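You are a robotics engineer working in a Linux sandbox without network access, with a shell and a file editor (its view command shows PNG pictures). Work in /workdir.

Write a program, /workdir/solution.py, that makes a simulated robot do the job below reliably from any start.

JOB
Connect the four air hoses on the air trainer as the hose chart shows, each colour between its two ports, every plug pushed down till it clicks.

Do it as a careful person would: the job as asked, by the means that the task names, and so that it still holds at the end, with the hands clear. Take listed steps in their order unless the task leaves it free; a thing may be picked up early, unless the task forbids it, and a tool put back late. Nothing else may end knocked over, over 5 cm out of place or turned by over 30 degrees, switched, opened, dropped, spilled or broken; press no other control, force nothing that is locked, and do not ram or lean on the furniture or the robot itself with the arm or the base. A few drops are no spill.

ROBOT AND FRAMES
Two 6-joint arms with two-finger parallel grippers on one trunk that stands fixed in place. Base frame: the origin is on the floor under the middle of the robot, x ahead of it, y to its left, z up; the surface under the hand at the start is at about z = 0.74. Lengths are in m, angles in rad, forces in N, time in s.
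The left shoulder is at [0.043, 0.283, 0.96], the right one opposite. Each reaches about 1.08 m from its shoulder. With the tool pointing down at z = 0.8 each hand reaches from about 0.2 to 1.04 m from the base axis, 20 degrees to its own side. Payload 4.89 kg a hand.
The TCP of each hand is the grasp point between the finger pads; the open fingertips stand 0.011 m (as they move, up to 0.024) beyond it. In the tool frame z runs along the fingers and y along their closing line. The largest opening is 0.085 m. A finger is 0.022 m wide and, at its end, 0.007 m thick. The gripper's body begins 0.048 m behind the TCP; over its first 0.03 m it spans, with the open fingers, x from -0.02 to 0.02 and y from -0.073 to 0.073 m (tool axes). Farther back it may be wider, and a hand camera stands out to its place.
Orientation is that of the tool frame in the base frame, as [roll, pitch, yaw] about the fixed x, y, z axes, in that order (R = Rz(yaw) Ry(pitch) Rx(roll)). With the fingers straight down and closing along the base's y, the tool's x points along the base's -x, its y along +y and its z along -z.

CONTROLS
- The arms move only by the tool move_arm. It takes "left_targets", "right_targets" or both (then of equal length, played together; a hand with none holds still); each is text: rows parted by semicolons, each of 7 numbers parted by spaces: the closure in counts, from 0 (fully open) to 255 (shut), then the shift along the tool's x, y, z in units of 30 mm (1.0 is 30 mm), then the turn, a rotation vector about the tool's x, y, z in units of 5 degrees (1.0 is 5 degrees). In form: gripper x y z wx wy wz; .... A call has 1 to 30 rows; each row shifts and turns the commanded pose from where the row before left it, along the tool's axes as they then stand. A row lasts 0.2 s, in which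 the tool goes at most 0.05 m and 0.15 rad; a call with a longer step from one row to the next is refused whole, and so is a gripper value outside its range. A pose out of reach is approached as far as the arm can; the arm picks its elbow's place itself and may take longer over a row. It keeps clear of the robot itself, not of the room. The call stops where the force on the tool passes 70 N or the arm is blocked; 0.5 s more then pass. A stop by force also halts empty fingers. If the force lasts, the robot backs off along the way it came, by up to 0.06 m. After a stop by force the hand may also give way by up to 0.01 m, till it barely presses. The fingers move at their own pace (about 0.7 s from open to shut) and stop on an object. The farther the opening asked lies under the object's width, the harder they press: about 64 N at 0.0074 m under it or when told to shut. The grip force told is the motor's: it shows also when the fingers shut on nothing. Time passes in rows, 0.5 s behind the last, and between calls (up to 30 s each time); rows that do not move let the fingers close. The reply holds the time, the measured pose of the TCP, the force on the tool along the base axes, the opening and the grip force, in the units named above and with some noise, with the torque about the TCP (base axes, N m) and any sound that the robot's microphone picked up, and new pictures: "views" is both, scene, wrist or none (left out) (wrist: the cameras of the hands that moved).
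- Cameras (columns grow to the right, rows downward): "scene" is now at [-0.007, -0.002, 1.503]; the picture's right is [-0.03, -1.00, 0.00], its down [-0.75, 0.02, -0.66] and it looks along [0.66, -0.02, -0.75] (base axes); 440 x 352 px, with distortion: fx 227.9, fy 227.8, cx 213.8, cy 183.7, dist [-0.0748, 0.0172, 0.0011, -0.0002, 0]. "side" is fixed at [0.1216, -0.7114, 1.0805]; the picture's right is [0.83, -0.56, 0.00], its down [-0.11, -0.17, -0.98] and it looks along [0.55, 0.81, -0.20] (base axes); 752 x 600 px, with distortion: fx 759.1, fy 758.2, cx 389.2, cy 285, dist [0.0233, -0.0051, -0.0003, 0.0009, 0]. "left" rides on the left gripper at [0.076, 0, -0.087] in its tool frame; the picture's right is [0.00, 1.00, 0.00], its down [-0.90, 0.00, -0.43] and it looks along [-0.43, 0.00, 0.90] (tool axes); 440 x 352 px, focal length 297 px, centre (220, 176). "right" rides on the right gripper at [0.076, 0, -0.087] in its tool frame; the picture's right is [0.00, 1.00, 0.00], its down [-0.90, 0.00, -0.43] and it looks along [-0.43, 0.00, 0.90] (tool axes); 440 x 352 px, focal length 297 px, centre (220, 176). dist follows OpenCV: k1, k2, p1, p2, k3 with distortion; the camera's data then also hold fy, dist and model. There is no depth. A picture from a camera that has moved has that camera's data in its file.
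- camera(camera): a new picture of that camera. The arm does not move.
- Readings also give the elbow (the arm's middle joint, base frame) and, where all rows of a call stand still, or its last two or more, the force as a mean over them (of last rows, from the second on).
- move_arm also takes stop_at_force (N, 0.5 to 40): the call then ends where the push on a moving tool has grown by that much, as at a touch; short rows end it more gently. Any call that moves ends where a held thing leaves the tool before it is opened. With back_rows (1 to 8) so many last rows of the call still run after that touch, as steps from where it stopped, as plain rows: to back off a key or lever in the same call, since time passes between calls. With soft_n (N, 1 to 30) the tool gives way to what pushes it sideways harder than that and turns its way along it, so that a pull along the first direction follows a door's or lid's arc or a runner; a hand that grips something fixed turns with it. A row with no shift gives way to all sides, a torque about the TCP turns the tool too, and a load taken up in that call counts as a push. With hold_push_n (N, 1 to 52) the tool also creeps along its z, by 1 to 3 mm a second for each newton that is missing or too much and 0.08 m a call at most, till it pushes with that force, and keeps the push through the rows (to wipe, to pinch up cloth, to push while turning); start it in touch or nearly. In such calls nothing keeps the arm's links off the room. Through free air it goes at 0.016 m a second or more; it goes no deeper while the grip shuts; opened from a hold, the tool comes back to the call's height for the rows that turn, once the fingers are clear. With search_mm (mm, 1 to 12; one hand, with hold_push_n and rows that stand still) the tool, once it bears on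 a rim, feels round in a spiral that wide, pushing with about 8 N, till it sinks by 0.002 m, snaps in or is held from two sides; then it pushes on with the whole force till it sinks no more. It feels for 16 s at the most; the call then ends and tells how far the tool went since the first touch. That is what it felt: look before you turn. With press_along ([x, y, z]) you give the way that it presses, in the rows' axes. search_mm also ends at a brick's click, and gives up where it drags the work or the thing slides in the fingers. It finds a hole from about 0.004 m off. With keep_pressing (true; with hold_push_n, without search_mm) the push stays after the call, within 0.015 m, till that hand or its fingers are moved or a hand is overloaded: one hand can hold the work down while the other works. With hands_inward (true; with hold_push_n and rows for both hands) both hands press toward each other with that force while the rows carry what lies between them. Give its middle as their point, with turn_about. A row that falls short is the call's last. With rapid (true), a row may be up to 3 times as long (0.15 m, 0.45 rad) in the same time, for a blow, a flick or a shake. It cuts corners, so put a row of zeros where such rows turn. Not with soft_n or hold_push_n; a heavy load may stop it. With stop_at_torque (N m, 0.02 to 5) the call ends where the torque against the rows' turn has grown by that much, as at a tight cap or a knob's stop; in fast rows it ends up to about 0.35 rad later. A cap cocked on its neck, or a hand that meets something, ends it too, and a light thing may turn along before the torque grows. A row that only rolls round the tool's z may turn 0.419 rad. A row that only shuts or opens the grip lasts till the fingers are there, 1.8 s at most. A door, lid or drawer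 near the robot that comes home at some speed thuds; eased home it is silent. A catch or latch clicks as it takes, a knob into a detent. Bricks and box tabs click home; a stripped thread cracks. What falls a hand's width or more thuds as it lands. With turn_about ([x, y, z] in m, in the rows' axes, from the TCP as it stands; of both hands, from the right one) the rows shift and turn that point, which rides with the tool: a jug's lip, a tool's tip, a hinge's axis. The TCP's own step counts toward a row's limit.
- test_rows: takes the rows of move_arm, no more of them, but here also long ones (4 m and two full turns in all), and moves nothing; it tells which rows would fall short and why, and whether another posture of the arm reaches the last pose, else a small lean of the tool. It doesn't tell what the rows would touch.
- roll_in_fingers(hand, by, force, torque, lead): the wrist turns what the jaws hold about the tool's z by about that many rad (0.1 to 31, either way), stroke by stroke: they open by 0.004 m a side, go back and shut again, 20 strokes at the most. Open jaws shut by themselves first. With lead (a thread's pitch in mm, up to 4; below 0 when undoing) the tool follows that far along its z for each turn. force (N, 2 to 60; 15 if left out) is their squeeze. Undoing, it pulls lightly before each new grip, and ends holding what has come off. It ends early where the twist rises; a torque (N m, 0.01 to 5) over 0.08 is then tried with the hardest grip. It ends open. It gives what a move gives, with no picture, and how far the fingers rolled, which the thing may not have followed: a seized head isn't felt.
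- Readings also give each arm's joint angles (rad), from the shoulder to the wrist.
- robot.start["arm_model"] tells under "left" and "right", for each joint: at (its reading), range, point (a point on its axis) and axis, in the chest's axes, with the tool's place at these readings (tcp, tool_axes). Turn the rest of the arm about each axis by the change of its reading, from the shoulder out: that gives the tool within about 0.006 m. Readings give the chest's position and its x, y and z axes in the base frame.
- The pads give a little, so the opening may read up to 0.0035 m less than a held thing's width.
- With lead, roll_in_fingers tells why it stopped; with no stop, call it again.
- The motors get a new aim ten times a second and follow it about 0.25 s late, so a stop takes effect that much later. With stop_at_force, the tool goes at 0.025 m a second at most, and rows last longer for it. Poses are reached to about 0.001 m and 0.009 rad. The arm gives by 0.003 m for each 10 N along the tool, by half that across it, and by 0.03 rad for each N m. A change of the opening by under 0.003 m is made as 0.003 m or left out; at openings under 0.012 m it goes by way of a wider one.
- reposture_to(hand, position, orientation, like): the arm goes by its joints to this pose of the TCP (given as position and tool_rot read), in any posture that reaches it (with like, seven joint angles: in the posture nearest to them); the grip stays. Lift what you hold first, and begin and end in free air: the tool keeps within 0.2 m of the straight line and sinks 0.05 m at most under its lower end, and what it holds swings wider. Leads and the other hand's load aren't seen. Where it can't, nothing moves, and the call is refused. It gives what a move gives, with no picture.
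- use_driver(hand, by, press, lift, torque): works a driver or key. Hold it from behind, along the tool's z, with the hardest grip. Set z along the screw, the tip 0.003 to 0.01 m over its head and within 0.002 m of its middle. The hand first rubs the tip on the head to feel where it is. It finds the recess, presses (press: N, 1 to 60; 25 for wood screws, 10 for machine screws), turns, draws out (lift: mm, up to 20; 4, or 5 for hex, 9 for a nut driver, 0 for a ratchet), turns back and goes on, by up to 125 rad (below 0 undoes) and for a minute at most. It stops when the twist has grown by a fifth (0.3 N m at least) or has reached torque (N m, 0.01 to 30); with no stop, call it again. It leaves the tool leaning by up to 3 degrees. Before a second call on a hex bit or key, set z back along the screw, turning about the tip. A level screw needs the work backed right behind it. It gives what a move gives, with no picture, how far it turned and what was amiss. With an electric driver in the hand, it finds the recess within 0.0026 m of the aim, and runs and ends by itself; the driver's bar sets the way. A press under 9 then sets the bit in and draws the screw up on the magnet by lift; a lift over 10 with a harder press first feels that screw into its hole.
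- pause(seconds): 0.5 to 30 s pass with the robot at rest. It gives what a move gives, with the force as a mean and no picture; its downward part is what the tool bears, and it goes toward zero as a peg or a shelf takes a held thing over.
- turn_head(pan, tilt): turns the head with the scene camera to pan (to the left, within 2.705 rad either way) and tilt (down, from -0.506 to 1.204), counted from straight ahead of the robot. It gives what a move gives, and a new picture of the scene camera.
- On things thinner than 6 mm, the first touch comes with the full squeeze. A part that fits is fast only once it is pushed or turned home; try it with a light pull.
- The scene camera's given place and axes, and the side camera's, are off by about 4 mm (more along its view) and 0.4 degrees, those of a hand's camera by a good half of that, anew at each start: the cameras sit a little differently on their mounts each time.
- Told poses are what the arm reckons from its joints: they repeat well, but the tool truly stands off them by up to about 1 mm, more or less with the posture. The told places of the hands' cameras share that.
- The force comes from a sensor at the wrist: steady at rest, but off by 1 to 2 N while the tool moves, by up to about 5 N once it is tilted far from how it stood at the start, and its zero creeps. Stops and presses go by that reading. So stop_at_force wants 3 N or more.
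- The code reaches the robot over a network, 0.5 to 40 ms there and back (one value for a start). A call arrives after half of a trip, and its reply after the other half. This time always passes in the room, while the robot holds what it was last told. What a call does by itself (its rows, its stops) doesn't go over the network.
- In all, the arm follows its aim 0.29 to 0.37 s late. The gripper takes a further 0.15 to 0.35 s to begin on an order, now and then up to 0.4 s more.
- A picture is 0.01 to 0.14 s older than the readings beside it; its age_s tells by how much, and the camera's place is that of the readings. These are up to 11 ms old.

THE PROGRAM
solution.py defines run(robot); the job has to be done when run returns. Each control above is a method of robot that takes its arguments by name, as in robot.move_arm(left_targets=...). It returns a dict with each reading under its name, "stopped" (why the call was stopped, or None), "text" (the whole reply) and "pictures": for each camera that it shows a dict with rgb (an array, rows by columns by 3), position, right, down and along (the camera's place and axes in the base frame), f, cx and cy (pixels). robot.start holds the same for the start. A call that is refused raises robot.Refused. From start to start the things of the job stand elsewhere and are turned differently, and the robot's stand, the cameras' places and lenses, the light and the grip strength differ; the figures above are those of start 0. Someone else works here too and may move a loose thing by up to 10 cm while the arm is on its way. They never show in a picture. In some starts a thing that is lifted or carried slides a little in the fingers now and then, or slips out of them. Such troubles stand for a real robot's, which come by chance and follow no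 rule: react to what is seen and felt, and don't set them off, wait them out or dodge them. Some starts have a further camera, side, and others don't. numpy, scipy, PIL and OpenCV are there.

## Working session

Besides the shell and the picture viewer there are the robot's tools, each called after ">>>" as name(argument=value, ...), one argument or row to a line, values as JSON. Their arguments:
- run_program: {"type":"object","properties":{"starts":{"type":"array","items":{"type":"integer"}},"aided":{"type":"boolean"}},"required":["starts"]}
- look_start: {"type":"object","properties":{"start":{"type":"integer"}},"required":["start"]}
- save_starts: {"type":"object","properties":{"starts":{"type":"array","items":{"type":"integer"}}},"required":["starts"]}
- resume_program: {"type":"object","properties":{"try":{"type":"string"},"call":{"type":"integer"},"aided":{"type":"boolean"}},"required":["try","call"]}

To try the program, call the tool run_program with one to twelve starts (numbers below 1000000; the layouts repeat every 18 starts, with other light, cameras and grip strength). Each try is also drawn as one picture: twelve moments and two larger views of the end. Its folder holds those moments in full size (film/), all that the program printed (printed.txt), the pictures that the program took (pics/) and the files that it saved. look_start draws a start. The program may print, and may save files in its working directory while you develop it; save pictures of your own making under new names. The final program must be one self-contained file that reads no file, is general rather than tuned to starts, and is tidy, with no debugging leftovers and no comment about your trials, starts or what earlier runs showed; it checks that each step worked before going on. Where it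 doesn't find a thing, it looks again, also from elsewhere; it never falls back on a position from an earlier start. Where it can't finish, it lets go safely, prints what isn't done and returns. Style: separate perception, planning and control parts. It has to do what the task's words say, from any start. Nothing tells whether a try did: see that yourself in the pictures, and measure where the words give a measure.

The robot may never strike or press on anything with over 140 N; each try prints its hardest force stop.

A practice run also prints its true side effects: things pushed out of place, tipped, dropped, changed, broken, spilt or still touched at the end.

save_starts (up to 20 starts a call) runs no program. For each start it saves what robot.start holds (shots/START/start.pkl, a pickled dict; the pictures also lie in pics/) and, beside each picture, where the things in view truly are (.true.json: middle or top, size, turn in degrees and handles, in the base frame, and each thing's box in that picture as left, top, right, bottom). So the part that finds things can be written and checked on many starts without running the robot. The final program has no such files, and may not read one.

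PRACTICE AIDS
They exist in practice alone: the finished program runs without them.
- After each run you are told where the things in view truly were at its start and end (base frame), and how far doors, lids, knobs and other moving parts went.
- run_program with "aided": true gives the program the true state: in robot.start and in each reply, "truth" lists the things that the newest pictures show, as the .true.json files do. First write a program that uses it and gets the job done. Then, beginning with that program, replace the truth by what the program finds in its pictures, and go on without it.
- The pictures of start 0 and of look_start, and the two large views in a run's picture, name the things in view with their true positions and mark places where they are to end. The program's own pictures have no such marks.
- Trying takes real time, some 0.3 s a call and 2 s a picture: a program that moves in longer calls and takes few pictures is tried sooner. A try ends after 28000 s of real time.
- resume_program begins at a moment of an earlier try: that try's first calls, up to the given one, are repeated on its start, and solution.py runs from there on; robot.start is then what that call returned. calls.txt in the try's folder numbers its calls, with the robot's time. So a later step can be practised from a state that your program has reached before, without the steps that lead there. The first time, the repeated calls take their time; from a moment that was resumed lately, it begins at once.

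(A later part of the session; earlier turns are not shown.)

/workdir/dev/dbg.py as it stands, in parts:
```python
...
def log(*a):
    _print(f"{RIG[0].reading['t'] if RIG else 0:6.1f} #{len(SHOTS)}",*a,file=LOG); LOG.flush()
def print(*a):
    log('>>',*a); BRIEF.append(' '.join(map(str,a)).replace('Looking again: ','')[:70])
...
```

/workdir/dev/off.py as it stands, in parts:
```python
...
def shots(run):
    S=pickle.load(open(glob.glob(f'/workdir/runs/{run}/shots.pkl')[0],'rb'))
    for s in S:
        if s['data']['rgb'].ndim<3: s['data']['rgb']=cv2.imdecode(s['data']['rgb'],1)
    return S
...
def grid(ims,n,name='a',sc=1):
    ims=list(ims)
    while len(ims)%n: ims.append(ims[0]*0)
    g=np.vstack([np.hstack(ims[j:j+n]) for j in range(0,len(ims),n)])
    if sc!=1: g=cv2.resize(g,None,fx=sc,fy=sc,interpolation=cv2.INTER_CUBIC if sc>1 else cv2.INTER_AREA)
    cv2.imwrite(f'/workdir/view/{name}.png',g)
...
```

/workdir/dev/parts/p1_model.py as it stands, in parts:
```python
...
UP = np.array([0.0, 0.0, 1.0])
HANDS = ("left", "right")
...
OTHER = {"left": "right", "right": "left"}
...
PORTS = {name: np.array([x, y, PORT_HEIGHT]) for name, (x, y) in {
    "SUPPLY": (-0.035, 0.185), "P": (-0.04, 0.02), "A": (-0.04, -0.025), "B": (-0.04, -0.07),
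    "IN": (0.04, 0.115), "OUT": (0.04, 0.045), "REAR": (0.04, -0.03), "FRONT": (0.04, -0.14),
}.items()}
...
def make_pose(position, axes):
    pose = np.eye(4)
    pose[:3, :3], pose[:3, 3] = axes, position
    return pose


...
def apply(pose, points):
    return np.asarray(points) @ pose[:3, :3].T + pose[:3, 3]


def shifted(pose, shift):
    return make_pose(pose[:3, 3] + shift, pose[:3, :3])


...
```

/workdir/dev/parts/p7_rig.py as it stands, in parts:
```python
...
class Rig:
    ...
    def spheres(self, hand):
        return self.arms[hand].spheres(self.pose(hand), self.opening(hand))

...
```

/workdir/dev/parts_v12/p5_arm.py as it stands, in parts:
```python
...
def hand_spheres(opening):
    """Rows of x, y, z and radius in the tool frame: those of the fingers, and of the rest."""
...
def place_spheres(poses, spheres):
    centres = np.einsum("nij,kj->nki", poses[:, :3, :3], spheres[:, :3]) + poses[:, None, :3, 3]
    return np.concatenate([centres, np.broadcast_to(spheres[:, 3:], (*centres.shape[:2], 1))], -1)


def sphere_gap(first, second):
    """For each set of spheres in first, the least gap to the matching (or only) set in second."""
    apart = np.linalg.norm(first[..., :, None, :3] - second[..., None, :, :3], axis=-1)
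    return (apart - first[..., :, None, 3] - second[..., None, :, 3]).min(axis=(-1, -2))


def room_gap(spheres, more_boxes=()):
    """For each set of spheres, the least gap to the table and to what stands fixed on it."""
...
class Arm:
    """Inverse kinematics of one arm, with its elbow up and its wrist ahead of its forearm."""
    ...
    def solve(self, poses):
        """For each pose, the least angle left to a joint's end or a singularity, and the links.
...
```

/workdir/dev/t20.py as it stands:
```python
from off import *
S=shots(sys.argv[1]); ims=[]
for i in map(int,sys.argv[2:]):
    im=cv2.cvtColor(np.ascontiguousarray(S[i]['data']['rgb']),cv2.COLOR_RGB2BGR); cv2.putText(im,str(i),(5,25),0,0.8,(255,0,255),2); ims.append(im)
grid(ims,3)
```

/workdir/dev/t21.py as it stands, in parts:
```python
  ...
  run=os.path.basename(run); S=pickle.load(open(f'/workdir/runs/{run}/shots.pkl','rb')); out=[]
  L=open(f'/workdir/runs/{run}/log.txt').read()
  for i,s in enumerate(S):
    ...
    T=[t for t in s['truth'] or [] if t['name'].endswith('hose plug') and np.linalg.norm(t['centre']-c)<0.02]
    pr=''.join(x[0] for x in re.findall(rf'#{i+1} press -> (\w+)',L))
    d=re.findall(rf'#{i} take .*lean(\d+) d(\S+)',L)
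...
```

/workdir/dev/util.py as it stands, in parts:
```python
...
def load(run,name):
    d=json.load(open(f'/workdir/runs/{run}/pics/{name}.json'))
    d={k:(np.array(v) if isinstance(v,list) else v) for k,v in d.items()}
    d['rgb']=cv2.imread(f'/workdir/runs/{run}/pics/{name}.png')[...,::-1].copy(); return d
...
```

>>> run_program(
  starts=[8,17,13,114,122,101,103,105,107,109,111,113],
)

```text
start 8: the program ran to its end; ended at 812 s after 327 calls; force stops 0; side effects: none; picture: runs/013_start8/film.png
truly, at the start (base frame, m): blue air hose middle [0.601, 0.023, 0.743]; blue hose plug middle [0.618, 0.175, 0.747], turned 57.0 degrees; blue hose plug middle [0.593, -0.13, 0.747], turned 122.0 degrees; yellow air hose middle [0.537, 0.096, 0.743]; yellow hose plug middle [0.53, 0.25, 0.747], turned 78.0 degrees; yellow hose plug middle [0.543, -0.057, 0.747], turned 105.0 degrees; red air hose middle [0.683, 0.168, 0.743]; red hose plug middle [0.691, 0.321, 0.747], turned 94.0 degrees; red hose plug middle [0.676, 0.014, 0.747], turned 109.0 degrees; green air hose middle [0.665, 0.103, 0.743]; green hose plug middle [0.673, 0.256, 0.747], turned 78.0 degrees; green hose plug middle [0.675, -0.05, 0.747], turned 120.0 degrees; teach pointer middle [0.652, 0.584, 0.797], turned -90.0 degrees; mast camera middle [0.722, 0.585, 0.779], turned 0.0 degrees; tool holder middle [0.688, 0.585, 0.754], turned -90.0 degrees
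truly, at the end (base frame, m): blue air hose middle [0.789, 0.271, 0.843]; blue hose plug middle [0.848, 0.215, 0.789], turned 7.0 degrees; blue hose plug middle [0.773, 0.285, 0.789], turned -70.0 degrees; yellow air hose middle [0.844, 0.125, 0.82]; yellow hose plug middle [0.848, 0.145, 0.789], turned -63.0 degrees; yellow hose plug middle [0.768, 0.12, 0.789], turned -90.0 degrees; red air hose middle [0.845, 0.065, 0.816]; red hose plug middle [0.768, 0.075, 0.789], turned 76.0 degrees; red hose plug middle [0.848, 0.07, 0.79], turned 149.0 degrees; green air hose middle [0.792, 0.023, 0.839]; green hose plug middle [0.848, -0.04, 0.789], turned -9.0 degrees; green hose plug middle [0.768, 0.03, 0.789], turned -97.0 degrees; teach pointer middle [0.652, 0.584, 0.797], turned -90.0 degrees; mast camera middle [0.722, 0.585, 0.779], turned 0.0 degrees
rSUPPLY|IN|P|s|^|s|^|s|the yellow plug did not click into port OUT.|OUT|A|REAR|rB|FRONT|All four hoses are connected. real 1099

start 17: the program ran to its end; ended at 666 s after 268 calls; force stops 0; side effects: none; picture: runs/013_start17/film.png
truly, at the start (base frame, m): blue air hose middle [0.543, -0.1, 0.743]; blue hose plug middle [0.557, 0.053, 0.747], turned -30.0 degrees; blue hose plug middle [0.529, -0.252, 0.747], turned -163.0 degrees; yellow air hose middle [0.464, -0.085, 0.743]; yellow hose plug middle [0.455, 0.069, 0.747], turned 79.0 degrees; yellow hose plug middle [0.474, -0.238, 0.747], turned 106.0 degrees; red air hose middle [0.578, 0.003, 0.743]; red hose plug middle [0.561, 0.156, 0.747], turned 102.0 degrees; red hose plug middle [0.594, -0.15, 0.747], turned 83.0 degrees; green air hose middle [0.519, 0.094, 0.743]; green hose plug middle [0.51, 0.247, 0.747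], turned -30.0 degrees; green hose plug middle [0.527, -0.059, 0.747], turned -135.0 degrees; teach pointer middle [0.552, 0.485, 0.797], turned -90.0 degrees; mast camera middle [0.622, 0.485, 0.779], turned 0.0 degrees; tool holder middle [0.588, 0.485, 0.754], turned -90.0 degrees
truly, at the end (base frame, m): blue air hose middle [0.701, 0.179, 0.845]; blue hose plug middle [0.748, 0.115, 0.789], turned 16.0 degrees; blue hose plug middle [0.673, 0.185, 0.789], turned -97.0 degrees; yellow air hose middle [0.741, 0.053, 0.812]; yellow hose plug middle [0.748, 0.045, 0.789], turned 1.0 degrees; yellow hose plug middle [0.668, 0.02, 0.789], turned -98.0 degrees; red air hose middle [0.735, 0.003, 0.816]; red hose plug middle [0.748, -0.03, 0.789], turned 1.0 degrees; red hose plug middle [0.668, -0.025, 0.789], turned -97.0 degrees; green air hose middle [0.716, -0.074, 0.851]; green hose plug middle [0.748, -0.14, 0.789], turned 1.0 degrees; green hose plug middle [0.668, -0.07, 0.789], turned -96.0 degrees; teach pointer middle [0.552, 0.485, 0.797], turned -90.0 degrees; mast camera middle [0.622, 0.485, 0.779], turned 0.0 degrees; tool holder middle [0.588, 0.485, 0.754], turned -90.0 degrees; index pin middle [0.493, 0.66, 0.748], turned -90.0 degrees
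SUPPLY|the fingers have little room at the blue plug.|IN|P|rOUT|A|rREAR|B|FRONT|All four hoses are connected. real 894

start 13: the program ran to its end; ended at 1551 s after 601 calls; force stops 0; side effects: none; picture: runs/013_start13/film.png
truly, at the start (base frame, m): blue air hose middle [0.516, -0.143, 0.743]; blue hose plug middle [0.527, 0.01, 0.747], turned 55.0 degrees; blue hose plug middle [0.509, -0.296, 0.747], turned 110.0 degrees; yellow air hose middle [0.556, -0.231, 0.743]; yellow hose plug middle [0.543, -0.078, 0.747], turned 45.0 degrees; yellow hose plug middle [0.579, -0.382, 0.747], turned 116.0 degrees; red air hose middle [0.592, -0.111, 0.743]; red hose plug middle [0.591, 0.043, 0.747], turned 100.0 degrees; red hose plug middle [0.592, -0.264, 0.747], turned 74.0 degrees; green air hose middle [0.468, -0.062, 0.743]; green hose plug middle [0.441, 0.09, 0.747], turned -24.0 degrees; green hose plug middle [0.494, -0.213, 0.747], turned -128.0 degrees; teach pointer middle [0.552, 0.385, 0.797], turned -90.0 degrees; mast camera middle [0.622, 0.385, 0.779], turned 0.0 degrees; tool holder middle [0.588, 0.385, 0.754], turned -90.0 degrees
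truly, at the end (base frame, m): blue air hose middle [0.625, 0.154, 0.778]; blue hose plug middle [0.499, 0.167, 0.747], turned -72.0 degrees; blue hose plug middle [0.673, 0.085, 0.789], turned -96.0 degrees; yellow air hose middle [0.725, -0.077, 0.799]; yellow hose plug middle [0.748, -0.055, 0.789], turned -109.0 degrees; yellow hose plug middle [0.668, -0.08, 0.789], turned 84.0 degrees; red air hose middle [0.744, -0.114, 0.815]; red hose plug middle [0.748, -0.13, 0.789], turned -6.0 degrees; red hose plug middle [0.668, -0.125, 0.789], turned -98.0 degrees; green air hose middle [0.728, -0.177, 0.848]; green hose plug middle [0.748, -0.24, 0.789], turned 5.0 degrees; green hose plug middle [0.668, -0.17, 0.789], turned -95.0 degrees; teach pointer middle [0.552, 0.385, 0.797], turned -90.0 degrees; mast camera middle [0.622, 0.385, 0.779], turned 0.0 degrees; tool holder middle [0.588, 0.385, 0.754], turned -90.0 degrees; index pin middle [0.493, 0.56, 0.748], turned -90.0 degrees
SUPPLY|no way to carry the blue plug to port IN.|the blue plug is not where it was.|the blue plug is not where it was.|P|the blue plug is not where it was.|the blue plug is not where it was.|the blue plug is not where it was.|the blue plug is not where it was.|the blue plug is not where it was.|P|the fingers have little room at the yellow plug.|the fingers did not close cleanly on the yellow plug.|the yellow plug is not where it was.|the yellow plug is not where it was.|the yellow plug is not where it was.|the yellow plug is not where it was.|the blue plug is not where it was.|P|the fingers have little room at the yellow plug.|rrrrrrrrrrthe yellow plug did not click into port OUT.|OUT|A|REAR|B|FRONT|the blue plug is not where it was.|the blue plug is not where it was.|the blue plug is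 not where it was.|the blue plug is not where it was.|the blue plug is not where it was.|the blue plug is not where it was.|the blue plug is not where it was.|the blue plug is not where it was.|the blue plug is not where it was.|the blue plug is not where it was.|the blue plug is not where it was.|the blue plug is not where it was.|the blue plug is not where it was.|the blue plug is not where it was.|Not done: no plug has clicked into IN. real 1962

start 114: the program ran to its end; ended at 739 s after 322 calls; force stops 0; side effects: none; picture: runs/013_start114/film.png
truly, at the start (base frame, m): blue air hose middle [0.542, -0.023, 0.743]; blue hose plug middle [0.542, 0.131, 0.747], turned -25.0 degrees; blue hose plug middle [0.542, -0.176, 0.747], turned -158.0 degrees; yellow air hose middle [0.457, 0.107, 0.743]; yellow hose plug middle [0.462, 0.261, 0.747], turned 73.0 degrees; yellow hose plug middle [0.452, -0.046, 0.747], turned 101.0 degrees; red air hose middle [0.589, 0.063, 0.743]; red hose plug middle [0.592, 0.217, 0.747], turned 98.0 degrees; red hose plug middle [0.586, -0.09, 0.747], turned 72.0 degrees; green air hose middle [0.506, 0.156, 0.743]; green hose plug middle [0.52, 0.309, 0.747], turned -39.0 degrees; green hose plug middle [0.492, 0.003, 0.747], turned -143.0 degrees; mast camera middle [0.622, 0.535, 0.779], turned 0.0 degrees; teach pointer middle [0.552, 0.534, 0.797], turned -90.0 degrees; tool holder middle [0.588, 0.535, 0.754], turned -90.0 degrees; arm leaflet middle [0.877, 0.65, 0.873], turned -90.0 degrees
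truly, at the end (base frame, m): blue air hose middle [0.712, 0.23, 0.851]; blue hose plug middle [0.748, 0.164, 0.789], turned 9.0 degrees; blue hose plug middle [0.673, 0.235, 0.789], turned -96.0 degrees; yellow air hose middle [0.739, 0.099, 0.812]; yellow hose plug middle [0.749, 0.095, 0.791], turned 8.0 degrees; yellow hose plug middle [0.668, 0.07, 0.789], turned -97.0 degrees; red air hose middle [0.742, 0.043, 0.817]; red hose plug middle [0.748, 0.02, 0.789], turned 2.0 degrees; red hose plug middle [0.668, 0.025, 0.789], turned -98.0 degrees; green air hose middle [0.717, -0.024, 0.85]; green hose plug middle [0.748, -0.09, 0.789], turned 0.0 degrees; green hose plug middle [0.668, -0.021, 0.789], turned -96.0 degrees; teach pointer middle [0.552, 0.534, 0.797], turned -90.0 degrees; mast camera middle [0.622, 0.535, 0.779], turned 0.0 degrees; tool holder middle [0.588, 0.535, 0.754], turned -90.0 degrees; index pin middle [0.493, 0.71, 0.748], turned -90.0 degrees
SUPPLY|IN|rrP|rrrrrrs|^|OUT|A|REAR|B|rFRONT|All four hoses are connected. real 974

start 122: the program ran to its end; ended at 1036 s after 420 calls; force stops 0; side effects: none; picture: runs/013_start122/film.png
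truly, at the start (base frame, m): blue air hose middle [0.596, 0.033, 0.743]; blue hose plug middle [0.598, 0.186, 0.747], turned -25.0 degrees; blue hose plug middle [0.594, -0.121, 0.747], turned -158.0 degrees; yellow air hose middle [0.477, 0.154, 0.743]; yellow hose plug middle [0.448, 0.305, 0.747], turned 86.0 degrees; yellow hose plug middle [0.507, 0.003, 0.747], turned 114.0 degrees; red air hose middle [0.616, 0.11, 0.743]; red hose plug middle [0.618, 0.264, 0.747], turned 95.0 degrees; red hose plug middle [0.615, -0.044, 0.747], turned 76.0 degrees; green air hose middle [0.544, 0.197, 0.743]; green hose plug middle [0.51, 0.347, 0.747], turned -21.0 degrees; green hose plug middle [0.578, 0.048, 0.747], turned -125.0 degrees; teach pointer middle [0.602, 0.584, 0.797], turned -90.0 degrees; mast camera middle [0.672, 0.585, 0.779], turned 0.0 degrees; hose chart middle [0.937, 0.1, 0.873], turned -90.0 degrees; tool holder middle [0.638, 0.585, 0.754], turned -90.0 degrees
truly, at the end (base frame, m): blue air hose middle [0.766, 0.282, 0.848]; blue hose plug middle [0.798, 0.215, 0.789], turned 0.0 degrees; blue hose plug middle [0.723, 0.285, 0.789], turned -97.0 degrees; yellow air hose middle [0.789, 0.147, 0.82]; yellow hose plug middle [0.798, 0.145, 0.789], turned -57.0 degrees; yellow hose plug middle [0.718, 0.12, 0.789], turned -12.0 degrees; red air hose middle [0.774, 0.111, 0.823]; red hose plug middle [0.798, 0.07, 0.789], turned 1.0 degrees; red hose plug middle [0.718, 0.075, 0.789], turned -97.0 degrees; green air hose middle [0.74, 0.021, 0.84]; green hose plug middle [0.798, -0.04, 0.789], turned 0.0 degrees; green hose plug middle [0.718, 0.03, 0.789], turned -97.0 degrees; teach pointer middle [0.602, 0.584, 0.797], turned -90.0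 degrees; mast camera middle [0.672, 0.585, 0.779], turned 0.0 degrees; tool holder middle [0.638, 0.585, 0.754], turned -90.0 degrees
SUPPLY|IN|P|rrrrrrrrrrthe yellow plug did not click into port OUT.|the fingers have little room at the yellow plug.|the fingers met something beside the yellow plug.|the fingers met something beside the yellow plug.|P|OUT|A|the fingers have little room at the red plug.|the fingers did not close cleanly on the red plug.|REAR|B|FRONT|All four hoses are connected. real 1335

start 101: the program ran to its end; ended at 730 s after 281 calls; force stops 0; side effects: none; picture: runs/013_start101/film.png
truly, at the start (base frame, m): blue air hose middle [0.714, -0.017, 0.743]; blue hose plug middle [0.692, 0.135, 0.747], turned -16.0 degrees; blue hose plug middle [0.737, -0.168, 0.747], turned -149.0 degrees; yellow air hose middle [0.576, 0.114, 0.743]; yellow hose plug middle [0.599, 0.266, 0.747], turned 67.0 degrees; yellow hose plug middle [0.553, -0.037, 0.747], turned 94.0 degrees; red air hose middle [0.735, 0.082, 0.743]; red hose plug middle [0.716, 0.234, 0.747], turned 107.0 degrees; red hose plug middle [0.754, -0.07, 0.747], turned 80.0 degrees; green air hose middle [0.662, 0.038, 0.743]; green hose plug middle [0.669, 0.191, 0.747], turned -36.0 degrees; green hose plug middle [0.656, -0.115, 0.747], turned -140.0 degrees; teach pointer middle [0.702, 0.534, 0.797], turned -90.0 degrees; mast camera middle [0.772, 0.535, 0.779], turned 0.0 degrees; tool holder middle [0.738, 0.535, 0.754], turned -90.0 degrees
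truly, at the end (base frame, m): blue air hose middle [0.846, 0.226, 0.843]; blue hose plug middle [0.898, 0.165, 0.789], turned 1.0 degrees; blue hose plug middle [0.823, 0.235, 0.789], turned -96.0 degrees; yellow air hose middle [0.891, 0.105, 0.816]; yellow hose plug middle [0.899, 0.095, 0.789], turned 32.0 degrees; yellow hose plug middle [0.818, 0.07, 0.789], turned -97.0 degrees; red air hose middle [0.854, 0.042, 0.814]; red hose plug middle [0.818, 0.025, 0.789], turned 67.0 degrees; red hose plug middle [0.898, 0.02, 0.789], turned 60.0 degrees; green air hose middle [0.895, -0.037, 0.827]; green hose plug middle [0.898, -0.09, 0.789], turned -39.0 degrees; green hose plug middle [0.818, -0.02, 0.789], turned -97.0 degrees; teach pointer middle [0.702, 0.534, 0.797], turned -90.0 degrees
SUPPLY|IN|P|the fingers have little room at the yellow plug.|the fingers did not close cleanly on the yellow plug.|OUT|A|REAR|B|FRONT|All four hoses are connected. real 942

start 103: the program ran to its end; ended at 47 s after 21 calls; force stops 0; side effects: none; picture: runs/013_start103/film.png
truly, at the start (base frame, m): blue air hose middle [0.516, -0.143, 0.743]; blue hose plug middle [0.527, 0.01, 0.747], turned 55.0 degrees; blue hose plug middle [0.509, -0.296, 0.747], turned 110.0 degrees; yellow air hose middle [0.556, -0.231, 0.743]; yellow hose plug middle [0.543, -0.078, 0.747], turned 45.0 degrees; yellow hose plug middle [0.579, -0.382, 0.747], turned 116.0 degrees; red air hose middle [0.592, -0.111, 0.743]; red hose plug middle [0.591, 0.043, 0.747], turned 100.0 degrees; red hose plug middle [0.592, -0.264, 0.747], turned 74.0 degrees; green air hose middle [0.468, -0.062, 0.743]; green hose plug middle [0.441, 0.09, 0.747], turned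 -24.0 degrees; green hose plug middle [0.494, -0.213, 0.747], turned -128.0 degrees; teach pointer middle [0.552, 0.385, 0.797], turned -90.0 degrees; mast camera middle [0.622, 0.385, 0.779], turned 0.0 degrees; tool holder middle [0.588, 0.385, 0.754], turned -90.0 degrees
truly, at the end (base frame, m): blue air hose middle [0.516, -0.143, 0.743]; blue hose plug middle [0.527, 0.01, 0.747], turned 55.0 degrees; blue hose plug middle [0.509, -0.296, 0.747], turned 110.0 degrees; yellow air hose middle [0.556, -0.231, 0.743]; yellow hose plug middle [0.543, -0.078, 0.747], turned 45.0 degrees; yellow hose plug middle [0.579, -0.382, 0.747], turned 116.0 degrees; red air hose middle [0.592, -0.111, 0.743]; red hose plug middle [0.591, 0.043, 0.747], turned 100.0 degrees; red hose plug middle [0.592, -0.264, 0.747], turned 74.0 degrees; green air hose middle [0.468, -0.062, 0.743]; green hose plug middle [0.441, 0.09, 0.747], turned -24.0 degrees; green hose plug middle [0.494, -0.213, 0.747], turned -128.0 degrees; teach pointer middle [0.552, 0.385, 0.797], turned -90.0 degrees; index pin middle [0.493, 0.56, 0.748], turned -90.0 degrees; mast camera middle [0.622, 0.385, 0.779], turned 0.0 degrees; tool holder middle [0.588, 0.385, 0.754], turned -90.0 degrees
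Not done: the ports are not to be seen. real 37

start 105: the program ran to its end; ended at 775 s after 315 calls; force stops 0; side effects: none; picture: runs/013_start105/film.png
truly, at the start (base frame, m): blue air hose middle [0.618, -0.019, 0.743]; blue hose plug middle [0.626, 0.134, 0.747], turned -28.0 degrees; blue hose plug middle [0.609, -0.173, 0.747], turned -161.0 degrees; yellow air hose middle [0.553, 0.06, 0.743]; yellow hose plug middle [0.551, 0.214, 0.747], turned 76.0 degrees; yellow hose plug middle [0.555, -0.093, 0.747], turned 103.0 degrees; red air hose middle [0.668, 0.071, 0.743]; red hose plug middle [0.654, 0.224, 0.747], turned 105.0 degrees; red hose plug middle [0.682, -0.082, 0.747], turned 79.0 degrees; green air hose middle [0.617, 0.169, 0.743]; green hose plug middle [0.627, 0.322, 0.747], turned -37.0 degrees; green hose plug middle [0.607, 0.016, 0.747], turned -142.0 degrees; teach pointer middle [0.652, 0.534, 0.797], turned -90.0 degrees; mast camera middle [0.722, 0.535, 0.779], turned 0.0 degrees; tool holder middle [0.688, 0.535, 0.754], turned -90.0 degrees
truly, at the end (base frame, m): blue air hose middle [0.808, 0.231, 0.849]; blue hose plug middle [0.848, 0.165, 0.789], turned 40.0 degrees; blue hose plug middle [0.773, 0.235, 0.789], turned -96.0 degrees; yellow air hose middle [0.842, 0.101, 0.816]; yellow hose plug middle [0.848, 0.095, 0.789], turned 26.0 degrees; yellow hose plug middle [0.768, 0.07, 0.789], turned -98.0 degrees; red air hose middle [0.827, 0.057, 0.837]; red hose plug middle [0.848, 0.02, 0.789], turned 27.0 degrees; red hose plug middle [0.768, 0.025, 0.789], turned -97.0 degrees; green air hose middle [0.847, -0.048, 0.827]; green hose plug middle [0.848, -0.09, 0.789], turned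 -20.0 degrees; green hose plug middle [0.768, -0.021, 0.789], turned -107.0 degrees; teach pointer middle [0.652, 0.534, 0.797], turned -90.0 degrees; mast camera middle [0.722, 0.535, 0.779], turned 0.0 degrees; tool holder middle [0.688, 0.535, 0.754], turned -90.0 degrees
SUPPLY|the fingers have little room at the blue plug.|^|s|IN|P|OUT|A|the fingers have little room at the red plug.|the fingers did not close cleanly on the red plug.|^|s|REAR|B|rFRONT|All four hoses are connected. real 985

start 107: the program ran to its end; ended at 639 s after 247 calls; force stops 0; side effects: none; picture: runs/013_start107/film.png
truly, at the start (base frame, m): blue air hose middle [0.543, -0.1, 0.743]; blue hose plug middle [0.557, 0.053, 0.747], turned -30.0 degrees; blue hose plug middle [0.529, -0.253, 0.747], turned -163.0 degrees; yellow air hose middle [0.464, -0.085, 0.743]; yellow hose plug middle [0.455, 0.068, 0.747], turned 79.0 degrees; yellow hose plug middle [0.474, -0.238, 0.747], turned 106.0 degrees; red air hose middle [0.578, 0.003, 0.743]; red hose plug middle [0.561, 0.155, 0.747], turned 102.0 degrees; red hose plug middle [0.594, -0.15, 0.747], turned 83.0 degrees; green air hose middle [0.519, 0.094, 0.743]; green hose plug middle [0.51, 0.247, 0.747], turned -31.0 degrees; green hose plug middle [0.527, -0.06, 0.747], turned -135.0 degrees; teach pointer middle [0.552, 0.484, 0.797], turned -90.0 degrees; mast camera middle [0.622, 0.485, 0.779], turned 0.0 degrees; tool holder middle [0.588, 0.485, 0.754], turned -90.0 degrees; hose chart middle [0.887, 0.0, 0.873], turned -90.0 degrees
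truly, at the end (base frame, m): blue air hose middle [0.733, 0.182, 0.843]; blue hose plug middle [0.748, 0.115, 0.789], turned 0.0 degrees; blue hose plug middle [0.673, 0.185, 0.789], turned -97.0 degrees; yellow air hose middle [0.739, 0.055, 0.812]; yellow hose plug middle [0.748, 0.045, 0.789], turned 0.0 degrees; yellow hose plug middle [0.668, 0.02, 0.789], turned -98.0 degrees; red air hose middle [0.739, -0.003, 0.816]; red hose plug middle [0.748, -0.03, 0.789], turned 0.0 degrees; red hose plug middle [0.668, -0.025, 0.789], turned -98.0 degrees; green air hose middle [0.698, -0.075, 0.846]; green hose plug middle [0.748, -0.14, 0.789], turned 1.0 degrees; green hose plug middle [0.668, -0.07, 0.789], turned -96.0 degrees; teach pointer middle [0.552, 0.484, 0.797], turned -90.0 degrees; mast camera middle [0.622, 0.485, 0.779], turned 0.0 degrees; tool holder middle [0.588, 0.485, 0.754], turned -90.0 degrees; index pin middle [0.493, 0.66, 0.748], turned -90.0 degrees
SUPPLY|IN|P|OUT|A|REAR|B|FRONT|All four hoses are connected. real 841

start 109: the program ran to its end; ended at 857 s after 349 calls; force stops 0; side effects: none; picture: runs/013_start109/film.png
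truly, at the start (base frame, m): blue air hose middle [0.607, 0.054, 0.743]; blue hose plug middle [0.581, 0.205, 0.747], turned -15.0 degrees; blue hose plug middle [0.634, -0.097, 0.747], turned -147.0 degrees; yellow air hose middle [0.487, 0.026, 0.743]; yellow hose plug middle [0.434, 0.17, 0.747], turned 95.0 degrees; yellow hose plug middle [0.539, -0.118, 0.747], turned 123.0 degrees; red air hose middle [0.643, 0.123, 0.743]; red hose plug middle [0.647, 0.277, 0.747], turned 94.0 degrees; red hose plug middle [0.639, -0.03, 0.747], turned 75.0 degrees; green air hose middle [0.554, 0.153, 0.743]; green hose plug middle [0.572, 0.305, 0.747], turned -41.0 degrees; green hose plug middle [0.535, 0.001, 0.747], turned -145.0 degrees; teach pointer middle [0.602, 0.584, 0.797], turned -90.0 degrees; mast camera middle [0.672, 0.585, 0.779], turned 0.0 degrees; tool holder middle [0.638, 0.585, 0.754], turned -90.0 degrees
truly, at the end (base frame, m): blue air hose middle [0.747, 0.278, 0.844]; blue hose plug middle [0.798, 0.215, 0.789], turned 0.0 degrees; blue hose plug middle [0.723, 0.285, 0.789], turned -96.0 degrees; yellow air hose middle [0.794, 0.127, 0.815]; yellow hose plug middle [0.798, 0.145, 0.789], turned -66.0 degrees; yellow hose plug middle [0.718, 0.12, 0.789], turned -98.0 degrees; red air hose middle [0.791, 0.093, 0.818]; red hose plug middle [0.798, 0.069, 0.789], turned 1.0 degrees; red hose plug middle [0.718, 0.075, 0.789], turned -97.0 degrees; green air hose middle [0.758, 0.026, 0.849]; green hose plug middle [0.798, -0.04, 0.789], turned 1.0 degrees; green hose plug middle [0.718, 0.03, 0.789], turned -97.0 degrees; teach pointer middle [0.602, 0.584, 0.797], turned -90.0 degrees; mast camera middle [0.672, 0.585, 0.779], turned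 0.0 degrees; tool holder middle [0.638, 0.585, 0.754], turned -90.0 degrees
^|s|SUPPLY|IN|P|the fingers did not close cleanly on the yellow plug.|s|^|s|^|s|the yellow plug did not click into port OUT.|OUT|A|rrREAR|B|FRONT|All four hoses are connected. real 1074

start 111: the program ran to its end; ended at 784 s after 319 calls; force stops 0; side effects: none; picture: runs/013_start111/film.png
truly, at the start (base frame, m): blue air hose middle [0.621, -0.059, 0.743]; blue hose plug middle [0.624, 0.095, 0.747], turned -26.0 degrees; blue hose plug middle [0.618, -0.212, 0.747], turned -159.0 degrees; yellow air hose middle [0.495, 0.007, 0.743]; yellow hose plug middle [0.515, 0.159, 0.747], turned 67.0 degrees; yellow hose plug middle [0.474, -0.145, 0.747], turned 95.0 degrees; red air hose middle [0.635, 0.001, 0.743]; red hose plug middle [0.637, 0.154, 0.747], turned 95.0 degrees; red hose plug middle [0.633, -0.153, 0.747], turned 76.0 degrees; green air hose middle [0.532, -0.069, 0.743]; green hose plug middle [0.535, 0.084, 0.747], turned -35.0 degrees; green hose plug middle [0.528, -0.223, 0.747], turned -139.0 degrees; teach pointer middle [0.602, 0.484, 0.797], turned -90.0 degrees; mast camera middle [0.672, 0.485, 0.779], turned 0.0 degrees; tool holder middle [0.638, 0.485, 0.754], turned -90.0 degrees; arm leaflet middle [0.927, 0.6, 0.873], turned -90.0 degrees
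truly, at the end (base frame, m): blue air hose middle [0.763, 0.183, 0.847]; blue hose plug middle [0.798, 0.115, 0.789], turned 0.0 degrees; blue hose plug middle [0.723, 0.185, 0.789], turned -97.0 degrees; yellow air hose middle [0.794, 0.04, 0.809]; yellow hose plug middle [0.798, 0.045, 0.789], turned -30.0 degrees; yellow hose plug middle [0.718, 0.02, 0.789], turned -98.0 degrees; red air hose middle [0.778, 0.01, 0.83]; red hose plug middle [0.798, -0.03, 0.789], turned 28.0 degrees; red hose plug middle [0.718, -0.025, 0.789], turned -69.0 degrees; green air hose middle [0.757, -0.073, 0.851]; green hose plug middle [0.798, -0.14, 0.789], turned 1.0 degrees; green hose plug middle [0.718, -0.07, 0.789], turned -69.0 degrees; teach pointer middle [0.602, 0.484, 0.797], turned -90.0 degrees; mast camera middle [0.672, 0.485, 0.779], turned 0.0 degrees; tool holder middle [0.638, 0.485, 0.754], turned -90.0 degrees; index pin middle [0.543, 0.66, 0.748], turned -90.0 degrees
SUPPLY|IN|P|s|^|^|s|OUT|A|the fingers have little room at the red plug.|the plug slipped out of the fingers.|REAR|rs|^|B|FRONT|All four hoses are connected. real 1052

start 113: the program ran to its end; ended at 652 s after 253 calls; force stops 0; side effects: none; picture: runs/013_start113/film.png
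truly, at the start (base frame, m): blue air hose middle [0.569, -0.057, 0.743]; blue hose plug middle [0.545, 0.095, 0.747], turned 87.0 degrees; blue hose plug middle [0.585, -0.209, 0.747], turned 111.0 degrees; yellow air hose middle [0.457, 0.005, 0.743]; yellow hose plug middle [0.458, 0.159, 0.747], turned 75.0 degrees; yellow hose plug middle [0.455, -0.148, 0.747], turned 102.0 degrees; red air hose middle [0.575, 0.078, 0.743]; red hose plug middle [0.561, 0.231, 0.747], turned 131.0 degrees; red hose plug middle [0.588, -0.075, 0.747], turned 27.0 degrees; green air hose middle [0.489, 0.075, 0.743]; green hose plug middle [0.492, 0.228, 0.747], turned -35.0 degrees; green hose plug middle [0.486, -0.079, 0.747], turned -139.0 degrees; teach pointer middle [0.552, 0.484, 0.797], turned -90.0 degrees; mast camera middle [0.622, 0.485, 0.779], turned 0.0 degrees; tool holder middle [0.588, 0.485, 0.754], turned -90.0 degrees; hose chart middle [0.887, 0.0, 0.873], turned -90.0 degrees
truly, at the end (base frame, m): blue air hose middle [0.708, 0.18, 0.85]; blue hose plug middle [0.748, 0.115, 0.789], turned -1.0 degrees; blue hose plug middle [0.673, 0.185, 0.789], turned -89.0 degrees; yellow air hose middle [0.689, 0.059, 0.819]; yellow hose plug middle [0.748, 0.045, 0.789], turned -58.0 degrees; yellow hose plug middle [0.668, 0.02, 0.789], turned -97.0 degrees; red air hose middle [0.701, 0.013, 0.837]; red hose plug middle [0.748, -0.03, 0.789], turned 3.0 degrees; red hose plug middle [0.668, -0.025, 0.789], turned -69.0 degrees; green air hose middle [0.707, -0.074, 0.849]; green hose plug middle [0.748, -0.14, 0.789], turned 1.0 degrees; green hose plug middle [0.668, -0.07, 0.789], turned -98.0 degrees; teach pointer middle [0.552, 0.484, 0.797],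 turned -90.0 degrees; mast camera middle [0.622, 0.485, 0.779], turned 0.0 degrees; tool holder middle [0.588, 0.485, 0.754], turned -90.0 degrees; index pin middle [0.493, 0.66, 0.748], turned -90.0 degrees
SUPPLY|IN|P|OUT|rA|REAR|B|FRONT|All four hoses are connected. real 861
```

```bash
cd /workdir/dev; cat ../runs/013_start103/log.txt; python3 t20.py 013_start103 0 1 2 3 4 5; grep -v '^ *[0-9.]* #[0-9]* *z ' ../runs/013_start13/log.txt | cut -c1-210 | sed -n 8,36p
```

```text
  26.1 #5 calibrate -> ([ 730. -112.  740.], [0. 0. 0.], 0)
  47.1 #9 calibrate -> ([ 730. -112.  740.], [0. 0. 0.], 0)
  47.1 #9 >> Not done: the ports are not to be seen.
  80.6 #16 take right <blue S[-199.1 -204.2    7.3] a[-0.05 -1.   -0.  ] m0.93> <grip out[-0.05 -0.    1.  ] lean42 d4.5 o27 c0.7> -> <blue S[ 3.1 -0.  34.5] a[ 0.67 -0.    0.74] m0.86>
 125.0 #17 fit_held -> <blue S[ 3.3  0.  34.7] a[ 0.67 -0.    0.74] m0.80>
 137.4 #17    NOTE heard: snap
 139.1 #17 press -> click
 139.1 #17 insert SUPPLY 1.396 -> None
 139.1 #17 OFFSET right SUPPLY 80 1.4 0.5 0.8
 150.5 #19 plan_errand [<blue S[-215.7  263.3    8.1] a[-0.96 -0.29 -0.  ] m0.89> to IN land[]] -> [left 0.6 <grip out[-0.01  0.01  1.  ] lean42 d6.0 o27 c0.0>]
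 150.5 #19 plan_errand [<blue S[-35. 185.  40.] a[-0. -0. -1.] m0.00> to SUPPLY land[145. 165.]] -> [left 1.0 <grip out[-1.  0.  0.] lean42 d6.0 o27 c0.0>]
 150.5 #19 choose -> (<blue S[-215.7  263.3    8.1] a[-0.96 -0.29 -0.  ] m0.89>, left)
 160.0 #21 plan_errand [<blue S[-216.9  263.5    7.2] a[-0.95 -0.31 -0.  ] m0.90> to IN land[]] -> [left 0.6 <grip out[-0.01  0.01  1.  ] lean42 d6.0 o27 c0.0>]
 171.5 #23 fit_held -> <blue S[ 5.  0. 33.] a[0.67 0.   0.74] m0.86>
 171.5 #23 take left <blue S[-216.9  263.5    7.2] a[-0.95 -0.31 -0.  ] m0.90> <grip out[-0.01  0.01  1.  ] lean42 d6.0 o27 c0.0> -> <blue S[ 5.  0. 33.] a[0.67 0.   0.74] m0.86>
 175.6 #23 >> Looking again: no way to carry the blue plug to port IN.
 188.1 #26 plan_errand [<blue S[-35. 185.  40.] a[-0. -0. -1.] m0.00> to SUPPLY land[165. 160.]] -> [left 1.0 <grip out[-1.  0.  0.] lean42 d6.0 o27 c0.0>]
 188.1 #26 choose -> (<blue S[-35. 185.  40.] a[-0. -0. -1.] m0.00>, left)
 188.1 #26 >> Looking again: the blue plug is not where it was.
 204.9 #29 plan_errand [<blue S[-35. 185.  40.] a[-0. -0. -1.] m0.00> to SUPPLY land[165. 160.]] -> [left 1.0 <grip out[-1.  0.  0.] lean42 d6.0 o27 c0.0>]
 204.9 #29 choose -> (<blue S[-35. 185.  40.] a[-0. -0. -1.] m0.00>, left)
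 204.9 #29 >> Looking again: the blue plug is not where it was.
 221.9 #32 plan_errand [<blue S[-35. 185.  40.] a[-0. -0. -1.] m0.00> to SUPPLY land[165. 160.]] -> [left 1.0 <grip out[-1.  0.  0.] lean42 d6.0 o27 c0.0>]
 221.9 #32 plan_errand [<yellow S[-165.    28.6    7.8] a[-0.01  1.    0.  ] m0.91> to P land[145. 150.]] -> [right 1.8 <grip out[-0.05 -0.    1.  ] lean42 d6.0 o27 c0.0>]
 221.9 #32 plan_errand [<yellow S[-127.6 -289.6    7.7] a[ 0.17 -0.98  0.  ] m0.89> to P land[145. 150.]] -> [right 1.1 <grip out[-0.05 -0.01  1.  ] lean50 d6.0 o27 c0.3>]
 221.9 #32 choose -> (<yellow S[-127.6 -289.6    7.7] a[ 0.17 -0.98  0.  ] m0.89>, right)
 234.0 #34 plan_errand [<yellow S[-127.3 -289.9    7.7] a[ 0.17 -0.98  0.01] m0.94> to P land[145. 150.]] -> [right 0.2 <grip out[-0.05 -0.    1.  ] lean42 d6.0 o27 c0.0>]
 244.0 #36 fit_held -> <yellow S[ 4.8  0.  32.5] a[0.66 0.   0.75] m0.87>
 244.0 #36 take right <yellow S[-127.3 -289.9    7.7] a[ 0.17 -0.98  0.01] m0.94> <grip out[-0.05 -0.    1.  ] lean42 d6.0 o27 c0.0> -> <yellow S[ 4.8  0.  32.5] a[0.66 0.   0.75] m0.87>
 288.2 #37 fit_held -> <yellow S[ 4.8  0.  32.5] a[ 0.66 -0.    0.75] m0.53>
 297.5 #37    NOTE heard: snap
 299.1 #37 press -> click
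```

View /workdir/view/a.png

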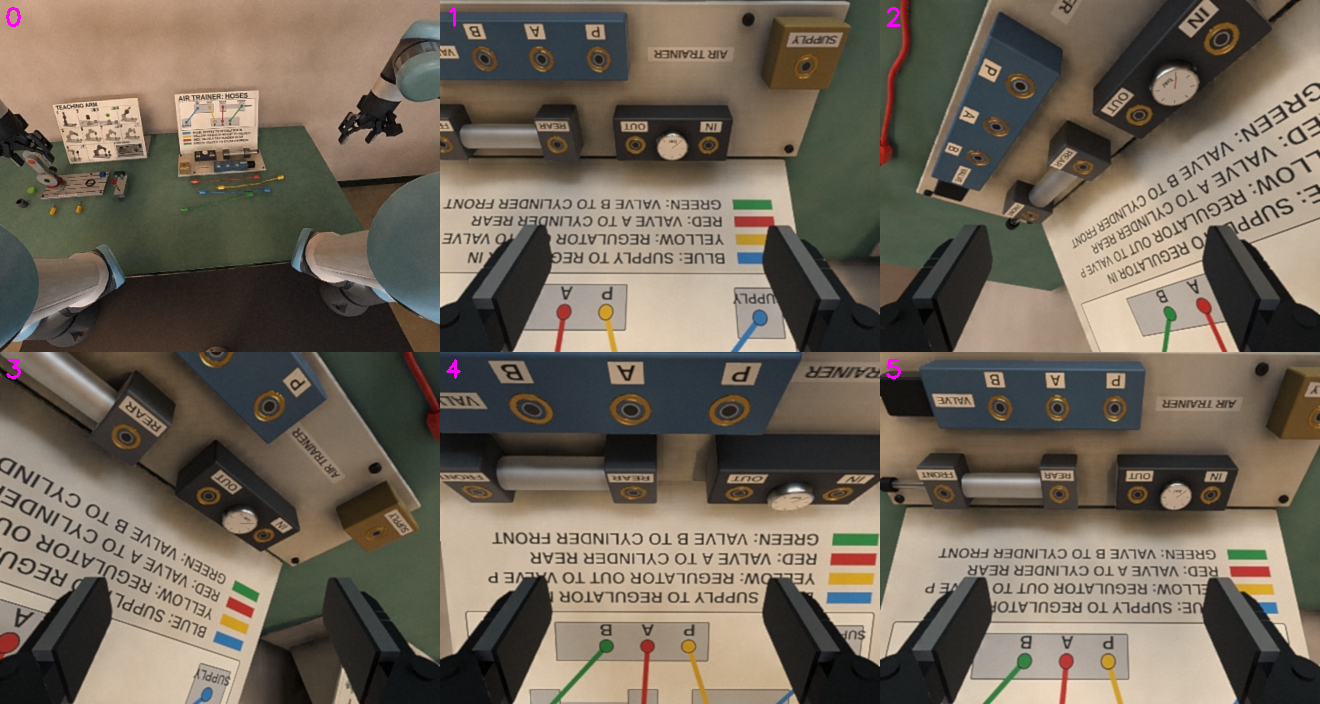

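```bash
cd /workdir/dev; cat > t27.py <<'E'
from off import *
def arms_of(run,s):
    st=int(run.split('start')[1]); start=pickle.load(open(f'/workdir/shots/{st%18}/start.pkl','rb'))
    chest=make_pose(start["chest position"], np.transpose(start["chest axes"]))
    return {h:Arm(start['arm_model'][h],np.linalg.inv(s['frames'][h])@chest) for h in HANDS}
def why(arm,poses,opening,other):
    poses=np.asarray(poses); spare,links=arm.solve(poses)
    fingers,rest=(place_spheres(poses,sp) for sp in hand_spheres(opening))
    return np.column_stack([spare,room_gap(fingers),room_gap(rest),room_gap(links[:,5:]),sphere_gap(rest,links[:,:10]),sphere_gap(np.concatenate([links,rest,fingers[:,::7]],axis=1),other)])
if __name__=='__main__':
  run=sys.argv[1]; S=shots(run)
  for i in map(int,sys.argv[2:]):
    s=S[i]; A=arms_of(run,s); P={h:np.linalg.inv(s['frames'][h])@s['tools'][h] for h in HANDS}
    for h in HANDS:
        o=A[OTHER[h]].spheres(P[OTHER[h]],s['openings'][OTHER[h]])
        print(i,h,P[h][:3,3],P[h][:3,2],'spare fingers rest links self other',why(A[h],[P[h],shifted(P[h],0.05*UP),shifted(P[h],0.1*UP)],s['openings'][h],o).round(3).tolist())
E
python3 t27.py 013_start13 21 22 23 60
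```

```text
21 left [-0.1902  0.2724  0.0859] [-0.7011 -0.2328 -0.674 ] spare fingers rest links self other [[0.972, 0.062, 0.082, 0.021, 0.167, 0.424], [0.972, 0.112, 0.093, 0.024, 0.163, 0.422], [0.972, 0.148, 0.122, 0.05, 0.159, 0.419]]
21 right [-0.2868 -0.3799  0.3707] [-0.002   0.0004 -1.    ] spare fingers rest links self other [[0.915, 0.36, 0.391, 0.495, 0.138, 0.424], [1.047, 0.41, 0.441, 0.536, 0.131, 0.424], [1.19, 0.46, 0.491, 0.536, 0.123, 0.426]]
22 left [-0.1903  0.2725  0.0251] [-0.7046 -0.2435 -0.6665] spare fingers rest links self other [[0.964, 0.001, 0.024, 0.019, 0.171, 0.427], [0.964, 0.051, 0.074, 0.019, 0.168, 0.425], [0.964, 0.101, 0.088, 0.02, 0.164, 0.423]]
22 right [-0.2869 -0.3798  0.3707] [-0.002   0.0004 -1.    ] spare fingers rest links self other [[0.915, 0.36, 0.391, 0.495, 0.138, 0.427], [1.047, 0.41, 0.441, 0.536, 0.131, 0.428], [1.189, 0.46, 0.491, 0.536, 0.123, 0.429]]
23 left [-0.1436  0.2879  0.0881] [-0.7046 -0.2435 -0.6665] spare fingers rest links self other [[0.984, 0.064, 0.066, 0.003, 0.163, 0.402], [0.984, 0.114, 0.079, 0.009, 0.159, 0.387], [0.984, 0.135, 0.094, 0.04, 0.155, 0.373]]
23 right [-0.2345 -0.1706  0.3166] [-0.019  -0.0006 -0.9998] spare fingers rest links self other [[0.941, 0.306, 0.337, 0.432, 0.161, 0.402], [1.056, 0.353, 0.384, 0.479, 0.157, 0.422], [1.182, 0.398, 0.43, 0.48, 0.152, 0.413]]
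60 left [-0.1438  0.288   0.0881] [-0.7046 -0.2435 -0.6665] spare fingers rest links self other [[0.984, 0.064, 0.066, 0.003, 0.163, 0.401], [0.984, 0.114, 0.079, 0.009, 0.159, 0.386], [0.984, 0.135, 0.094, 0.04, 0.155, 0.372]]
60 right [-0.2348 -0.1695  0.3171] [-0.019  -0.0036 -0.9998] spare fingers rest links self other [[0.943, 0.307, 0.338, 0.432, 0.161, 0.401], [1.058, 0.353, 0.384, 0.479, 0.157, 0.421], [1.184, 0.399, 0.43, 0.48, 0.152, 0.412]]
```

```bash
cd /workdir/runs; grep -B32 'insert OUT' 013_start114/log.txt | cut -c1-110; grep check 013_start114/log.txt | cut -c1-90; grep -B9 'insert REAR' 013_start8/log.txt | cut -c1-110;  grep 'check REAR' 013_start8/log.txt
```

```text
 379.9 #38       z [31.2 31.8 83.9] F [-0.6 -0.9 -1.2] M [ 0.2  -0.11 -0.05]
 381.6 #38       z [31.  31.4 81.2] F [-3.6  1.7 10. ] M [ 0.38 -0.16 -0.08]
 383.0 #38       z [30.6 31.1 81.1] F [-3.1  3.2 19.7] M [ 0.59  -0.269 -0.06 ]
 384.4 #38       z [30.4 30.2 81.3] F [-1.   0.4  1.9] M [ 0.19 -0.19 -0.13]
 384.4 #38 press -> rim
 387.8 #38       z [33.5 30.3 83.4] F [-1.5 -0.6 -1.3] M [ 0.13 -0.21 -0.16]
 389.4 #38       z [33.4 30.2 81.4] F [-3.   0.9  7.8] M [ 0.28 -0.12 -0.07]
 390.9 #38       z [33.3 29.9 81.3] F [-5.2  3.1 18. ] M [ 0.46 -0.13 -0.05]
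 392.3 #38       z [33.4 30.  81.4] F [-1.2 -0.3 -0.5] M [ 0.13 -0.19 -0.14]
 392.3 #38 press -> rim
 395.8 #38       z [35.2 35.7 84.1] F [-1.1 -1.3 -1.2] M [ 0.25 -0.21 -0.08]
 397.4 #38       z [34.6 36.7 79.3] F [-5.8  3.3  5.6] M [ 0.43 -0.06 -0.02]
 398.9 #38       z [34.2 36.4 78. ] F [-5.1  4.2 13.3] M [ 0.5  -0.14 -0.04]
 400.3 #38       z [33.7 35.1 76.7] F [-0.6  5.3 19.1] M [ 0.7   -0.299  0.   ]
 401.8 #38       z [33.3 34.5 76.3] F [-0.1 10.7 28.8] M [ 0.94  -0.429 -0.02 ]
 403.2 #38       z [32.2 32.6 73.7] F [-1.7  7.1 32.7] M [ 0.95  -0.479 -0.06 ]
 404.7 #38       z [32.1 32.4 73.5] F [-4.6  7.9 42.5] M [ 1.09  -0.439 -0.01 ]
 406.1 #38       z [32.  32.3 73.2] F [-3.1  4.9 48.8] M [ 1.101 -0.549 -0.05 ]
 408.1 #38       z [32.7 32.8 73.6] F [-0.4  0.2  2.1] M [ 0.35 -0.3  -0.09]
 408.1 #38 press -> stuck
 412.7 #38 stem_is_in -> True
 417.0 #38 take_higher -> None
 418.2 #38       z [30.9 28.4 72.3] F [-2.7 -0.3 -0.9] M [ 0.15 -0.13 -0.11]
 419.7 #38       z [30.8 28.2 72.1] F [-3.7  0.8  6.7] M [ 0.31 -0.15 -0.09]
 421.1 #38       z [30.6 28.1 72.1] F [-6.1  2.5 16.2] M [ 0.53  -0.149 -0.03 ]
 422.6 #38       z [30.5 28.  71.9] F [-8.   1.8 25.8] M [ 0.69  -0.169  0.01 ]
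 424.0 #38       z [30.2 27.8 71.7] F [-7.3  3.4 33.5] M [ 0.91  -0.349 -0.01 ]
 425.4 #38       z [30.  27.8 71.1] F [-8.9  2.9 43.1] M [ 1.08  -0.399  0.03 ]
 426.9 #38    NOTE heard: snap
 426.9 #38       z [30.2 27.5 68. ] F [-7.4  0.3 45.1] M [ 0.97  -0.119  0.07 ]
 428.9 #38       z [30.6 28.2 69.1] F [-2.   1.1  1.4] M [ 0.29 -0.1  -0.08]
 428.9 #38 press -> click
 428.9 #38 insert OUT 1.047 -> None
 739.1 #70 check SUPPLY <blue S[-35. 185.  41.] a[-0. -0. -1.] m0.88>
 739.1 #70 check IN <blue S[ 40. 115.  40.] a[-0. -0. -1.] m0.85>
 739.1 #70 check P <yellow S[-40.   20.   40.2] a[-0. -0. -1.] m0.90>
 739.1 #70 check OUT <yellow S[40. 45. 40.] a[-0. -0. -1.] m0.85>
 739.1 #70 check A <red S[-40. -25.  40.] a[-0. -0. -1.] m0.88>
 739.1 #70 check REAR <red S[ 40. -30.  40.] a[-0. -0. -1.] m0.88>
 739.1 #70 check B <green S[-40.  -70.   40.5] a[-0. -0. -1.] m0.90>
 739.1 #70 check FRONT <green S[  40. -140.   40.] a[-0. -0. -1.] m0.87>
 627.0 #59       z [ 29.8 -47.5  83.6] F [ 0.6 -0.8  1.8] M [0.05 0.15 0.11]
 628.6 #59       z [ 29.9 -47.7  81.1] F [-3.1  0.6 10.5] M [0.239 0.241 0.23 ]
 630.1 #59       z [ 29.3 -47.9  76.9] F [-4.2  0.3 12. ] M [0.34  0.201 0.2  ]
 631.5 #59       z [ 28.8 -47.7  76.4] F [-3.  -0.7 18.2] M [0.4   0.081 0.16 ]
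 633.0 #59       z [ 29.  -48.   75.3] F [-2.8 -1.8 25.2] M [0.44  0.041 0.15 ]
 634.5 #59    NOTE heard: snap
 634.5 #59       z [ 29.  -48.3  71.9] F [-3.6 -3.  28.8] M [ 0.49  -0.029  0.12 ]
 636.1 #59       z [ 29.4 -48.3  71.7] F [ 1.  -1.3  2.6] M [0.22 0.01 0.06]
 636.1 #59 press -> click
 636.1 #59 insert REAR 1.047 -> None
 812.1 #77 check REAR <red S[ 40.  -30.   41.7] a[-0. -0. -1.] m0.79>
```

```bash
cd /workdir/dev; cat > t28.py <<'E'
# hover pictures of inserts at a port (centre crop), with outcomes
from off import *
import re,os
ims=[]
for run in sorted(glob.glob('/workdir/runs/'+sys.argv[1])):
  run=os.path.basename(run); S=shots(run); L=open(f'/workdir/runs/{run}/log.txt').read()
  for i,s in enumerate(S):
    if not s['tag'].endswith('insert'): continue
    tcp=np.linalg.inv(s['frame'])@s['tools'][s['camera']]; c=apply(tcp,[0.005,0,0.034]); n=min(PORTS,key=lambda n:np.linalg.norm((PORTS[n]-c)[:2]))
    pr=''.join(x[0] for x in re.findall(rf'#{i+1} press -> (\w+)',L))
    if not re.search(sys.argv[2],n+':'+pr): continue
    im=cv2.cvtColor(np.ascontiguousarray(s['data']['rgb'][90:300,110:330]),cv2.COLOR_RGB2BGR); im=(255*(im/255)**0.75).astype(np.uint8)
    cv2.putText(im,f"{run[9:]} {i} {n} {pr}",(2,14),0,0.5,(255,0,255),2); ims.append(im)
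print(len(ims)); grid(ims[:24],6)
E
python3 t28.py '013_*' 'OUT'
```

```text
15
```

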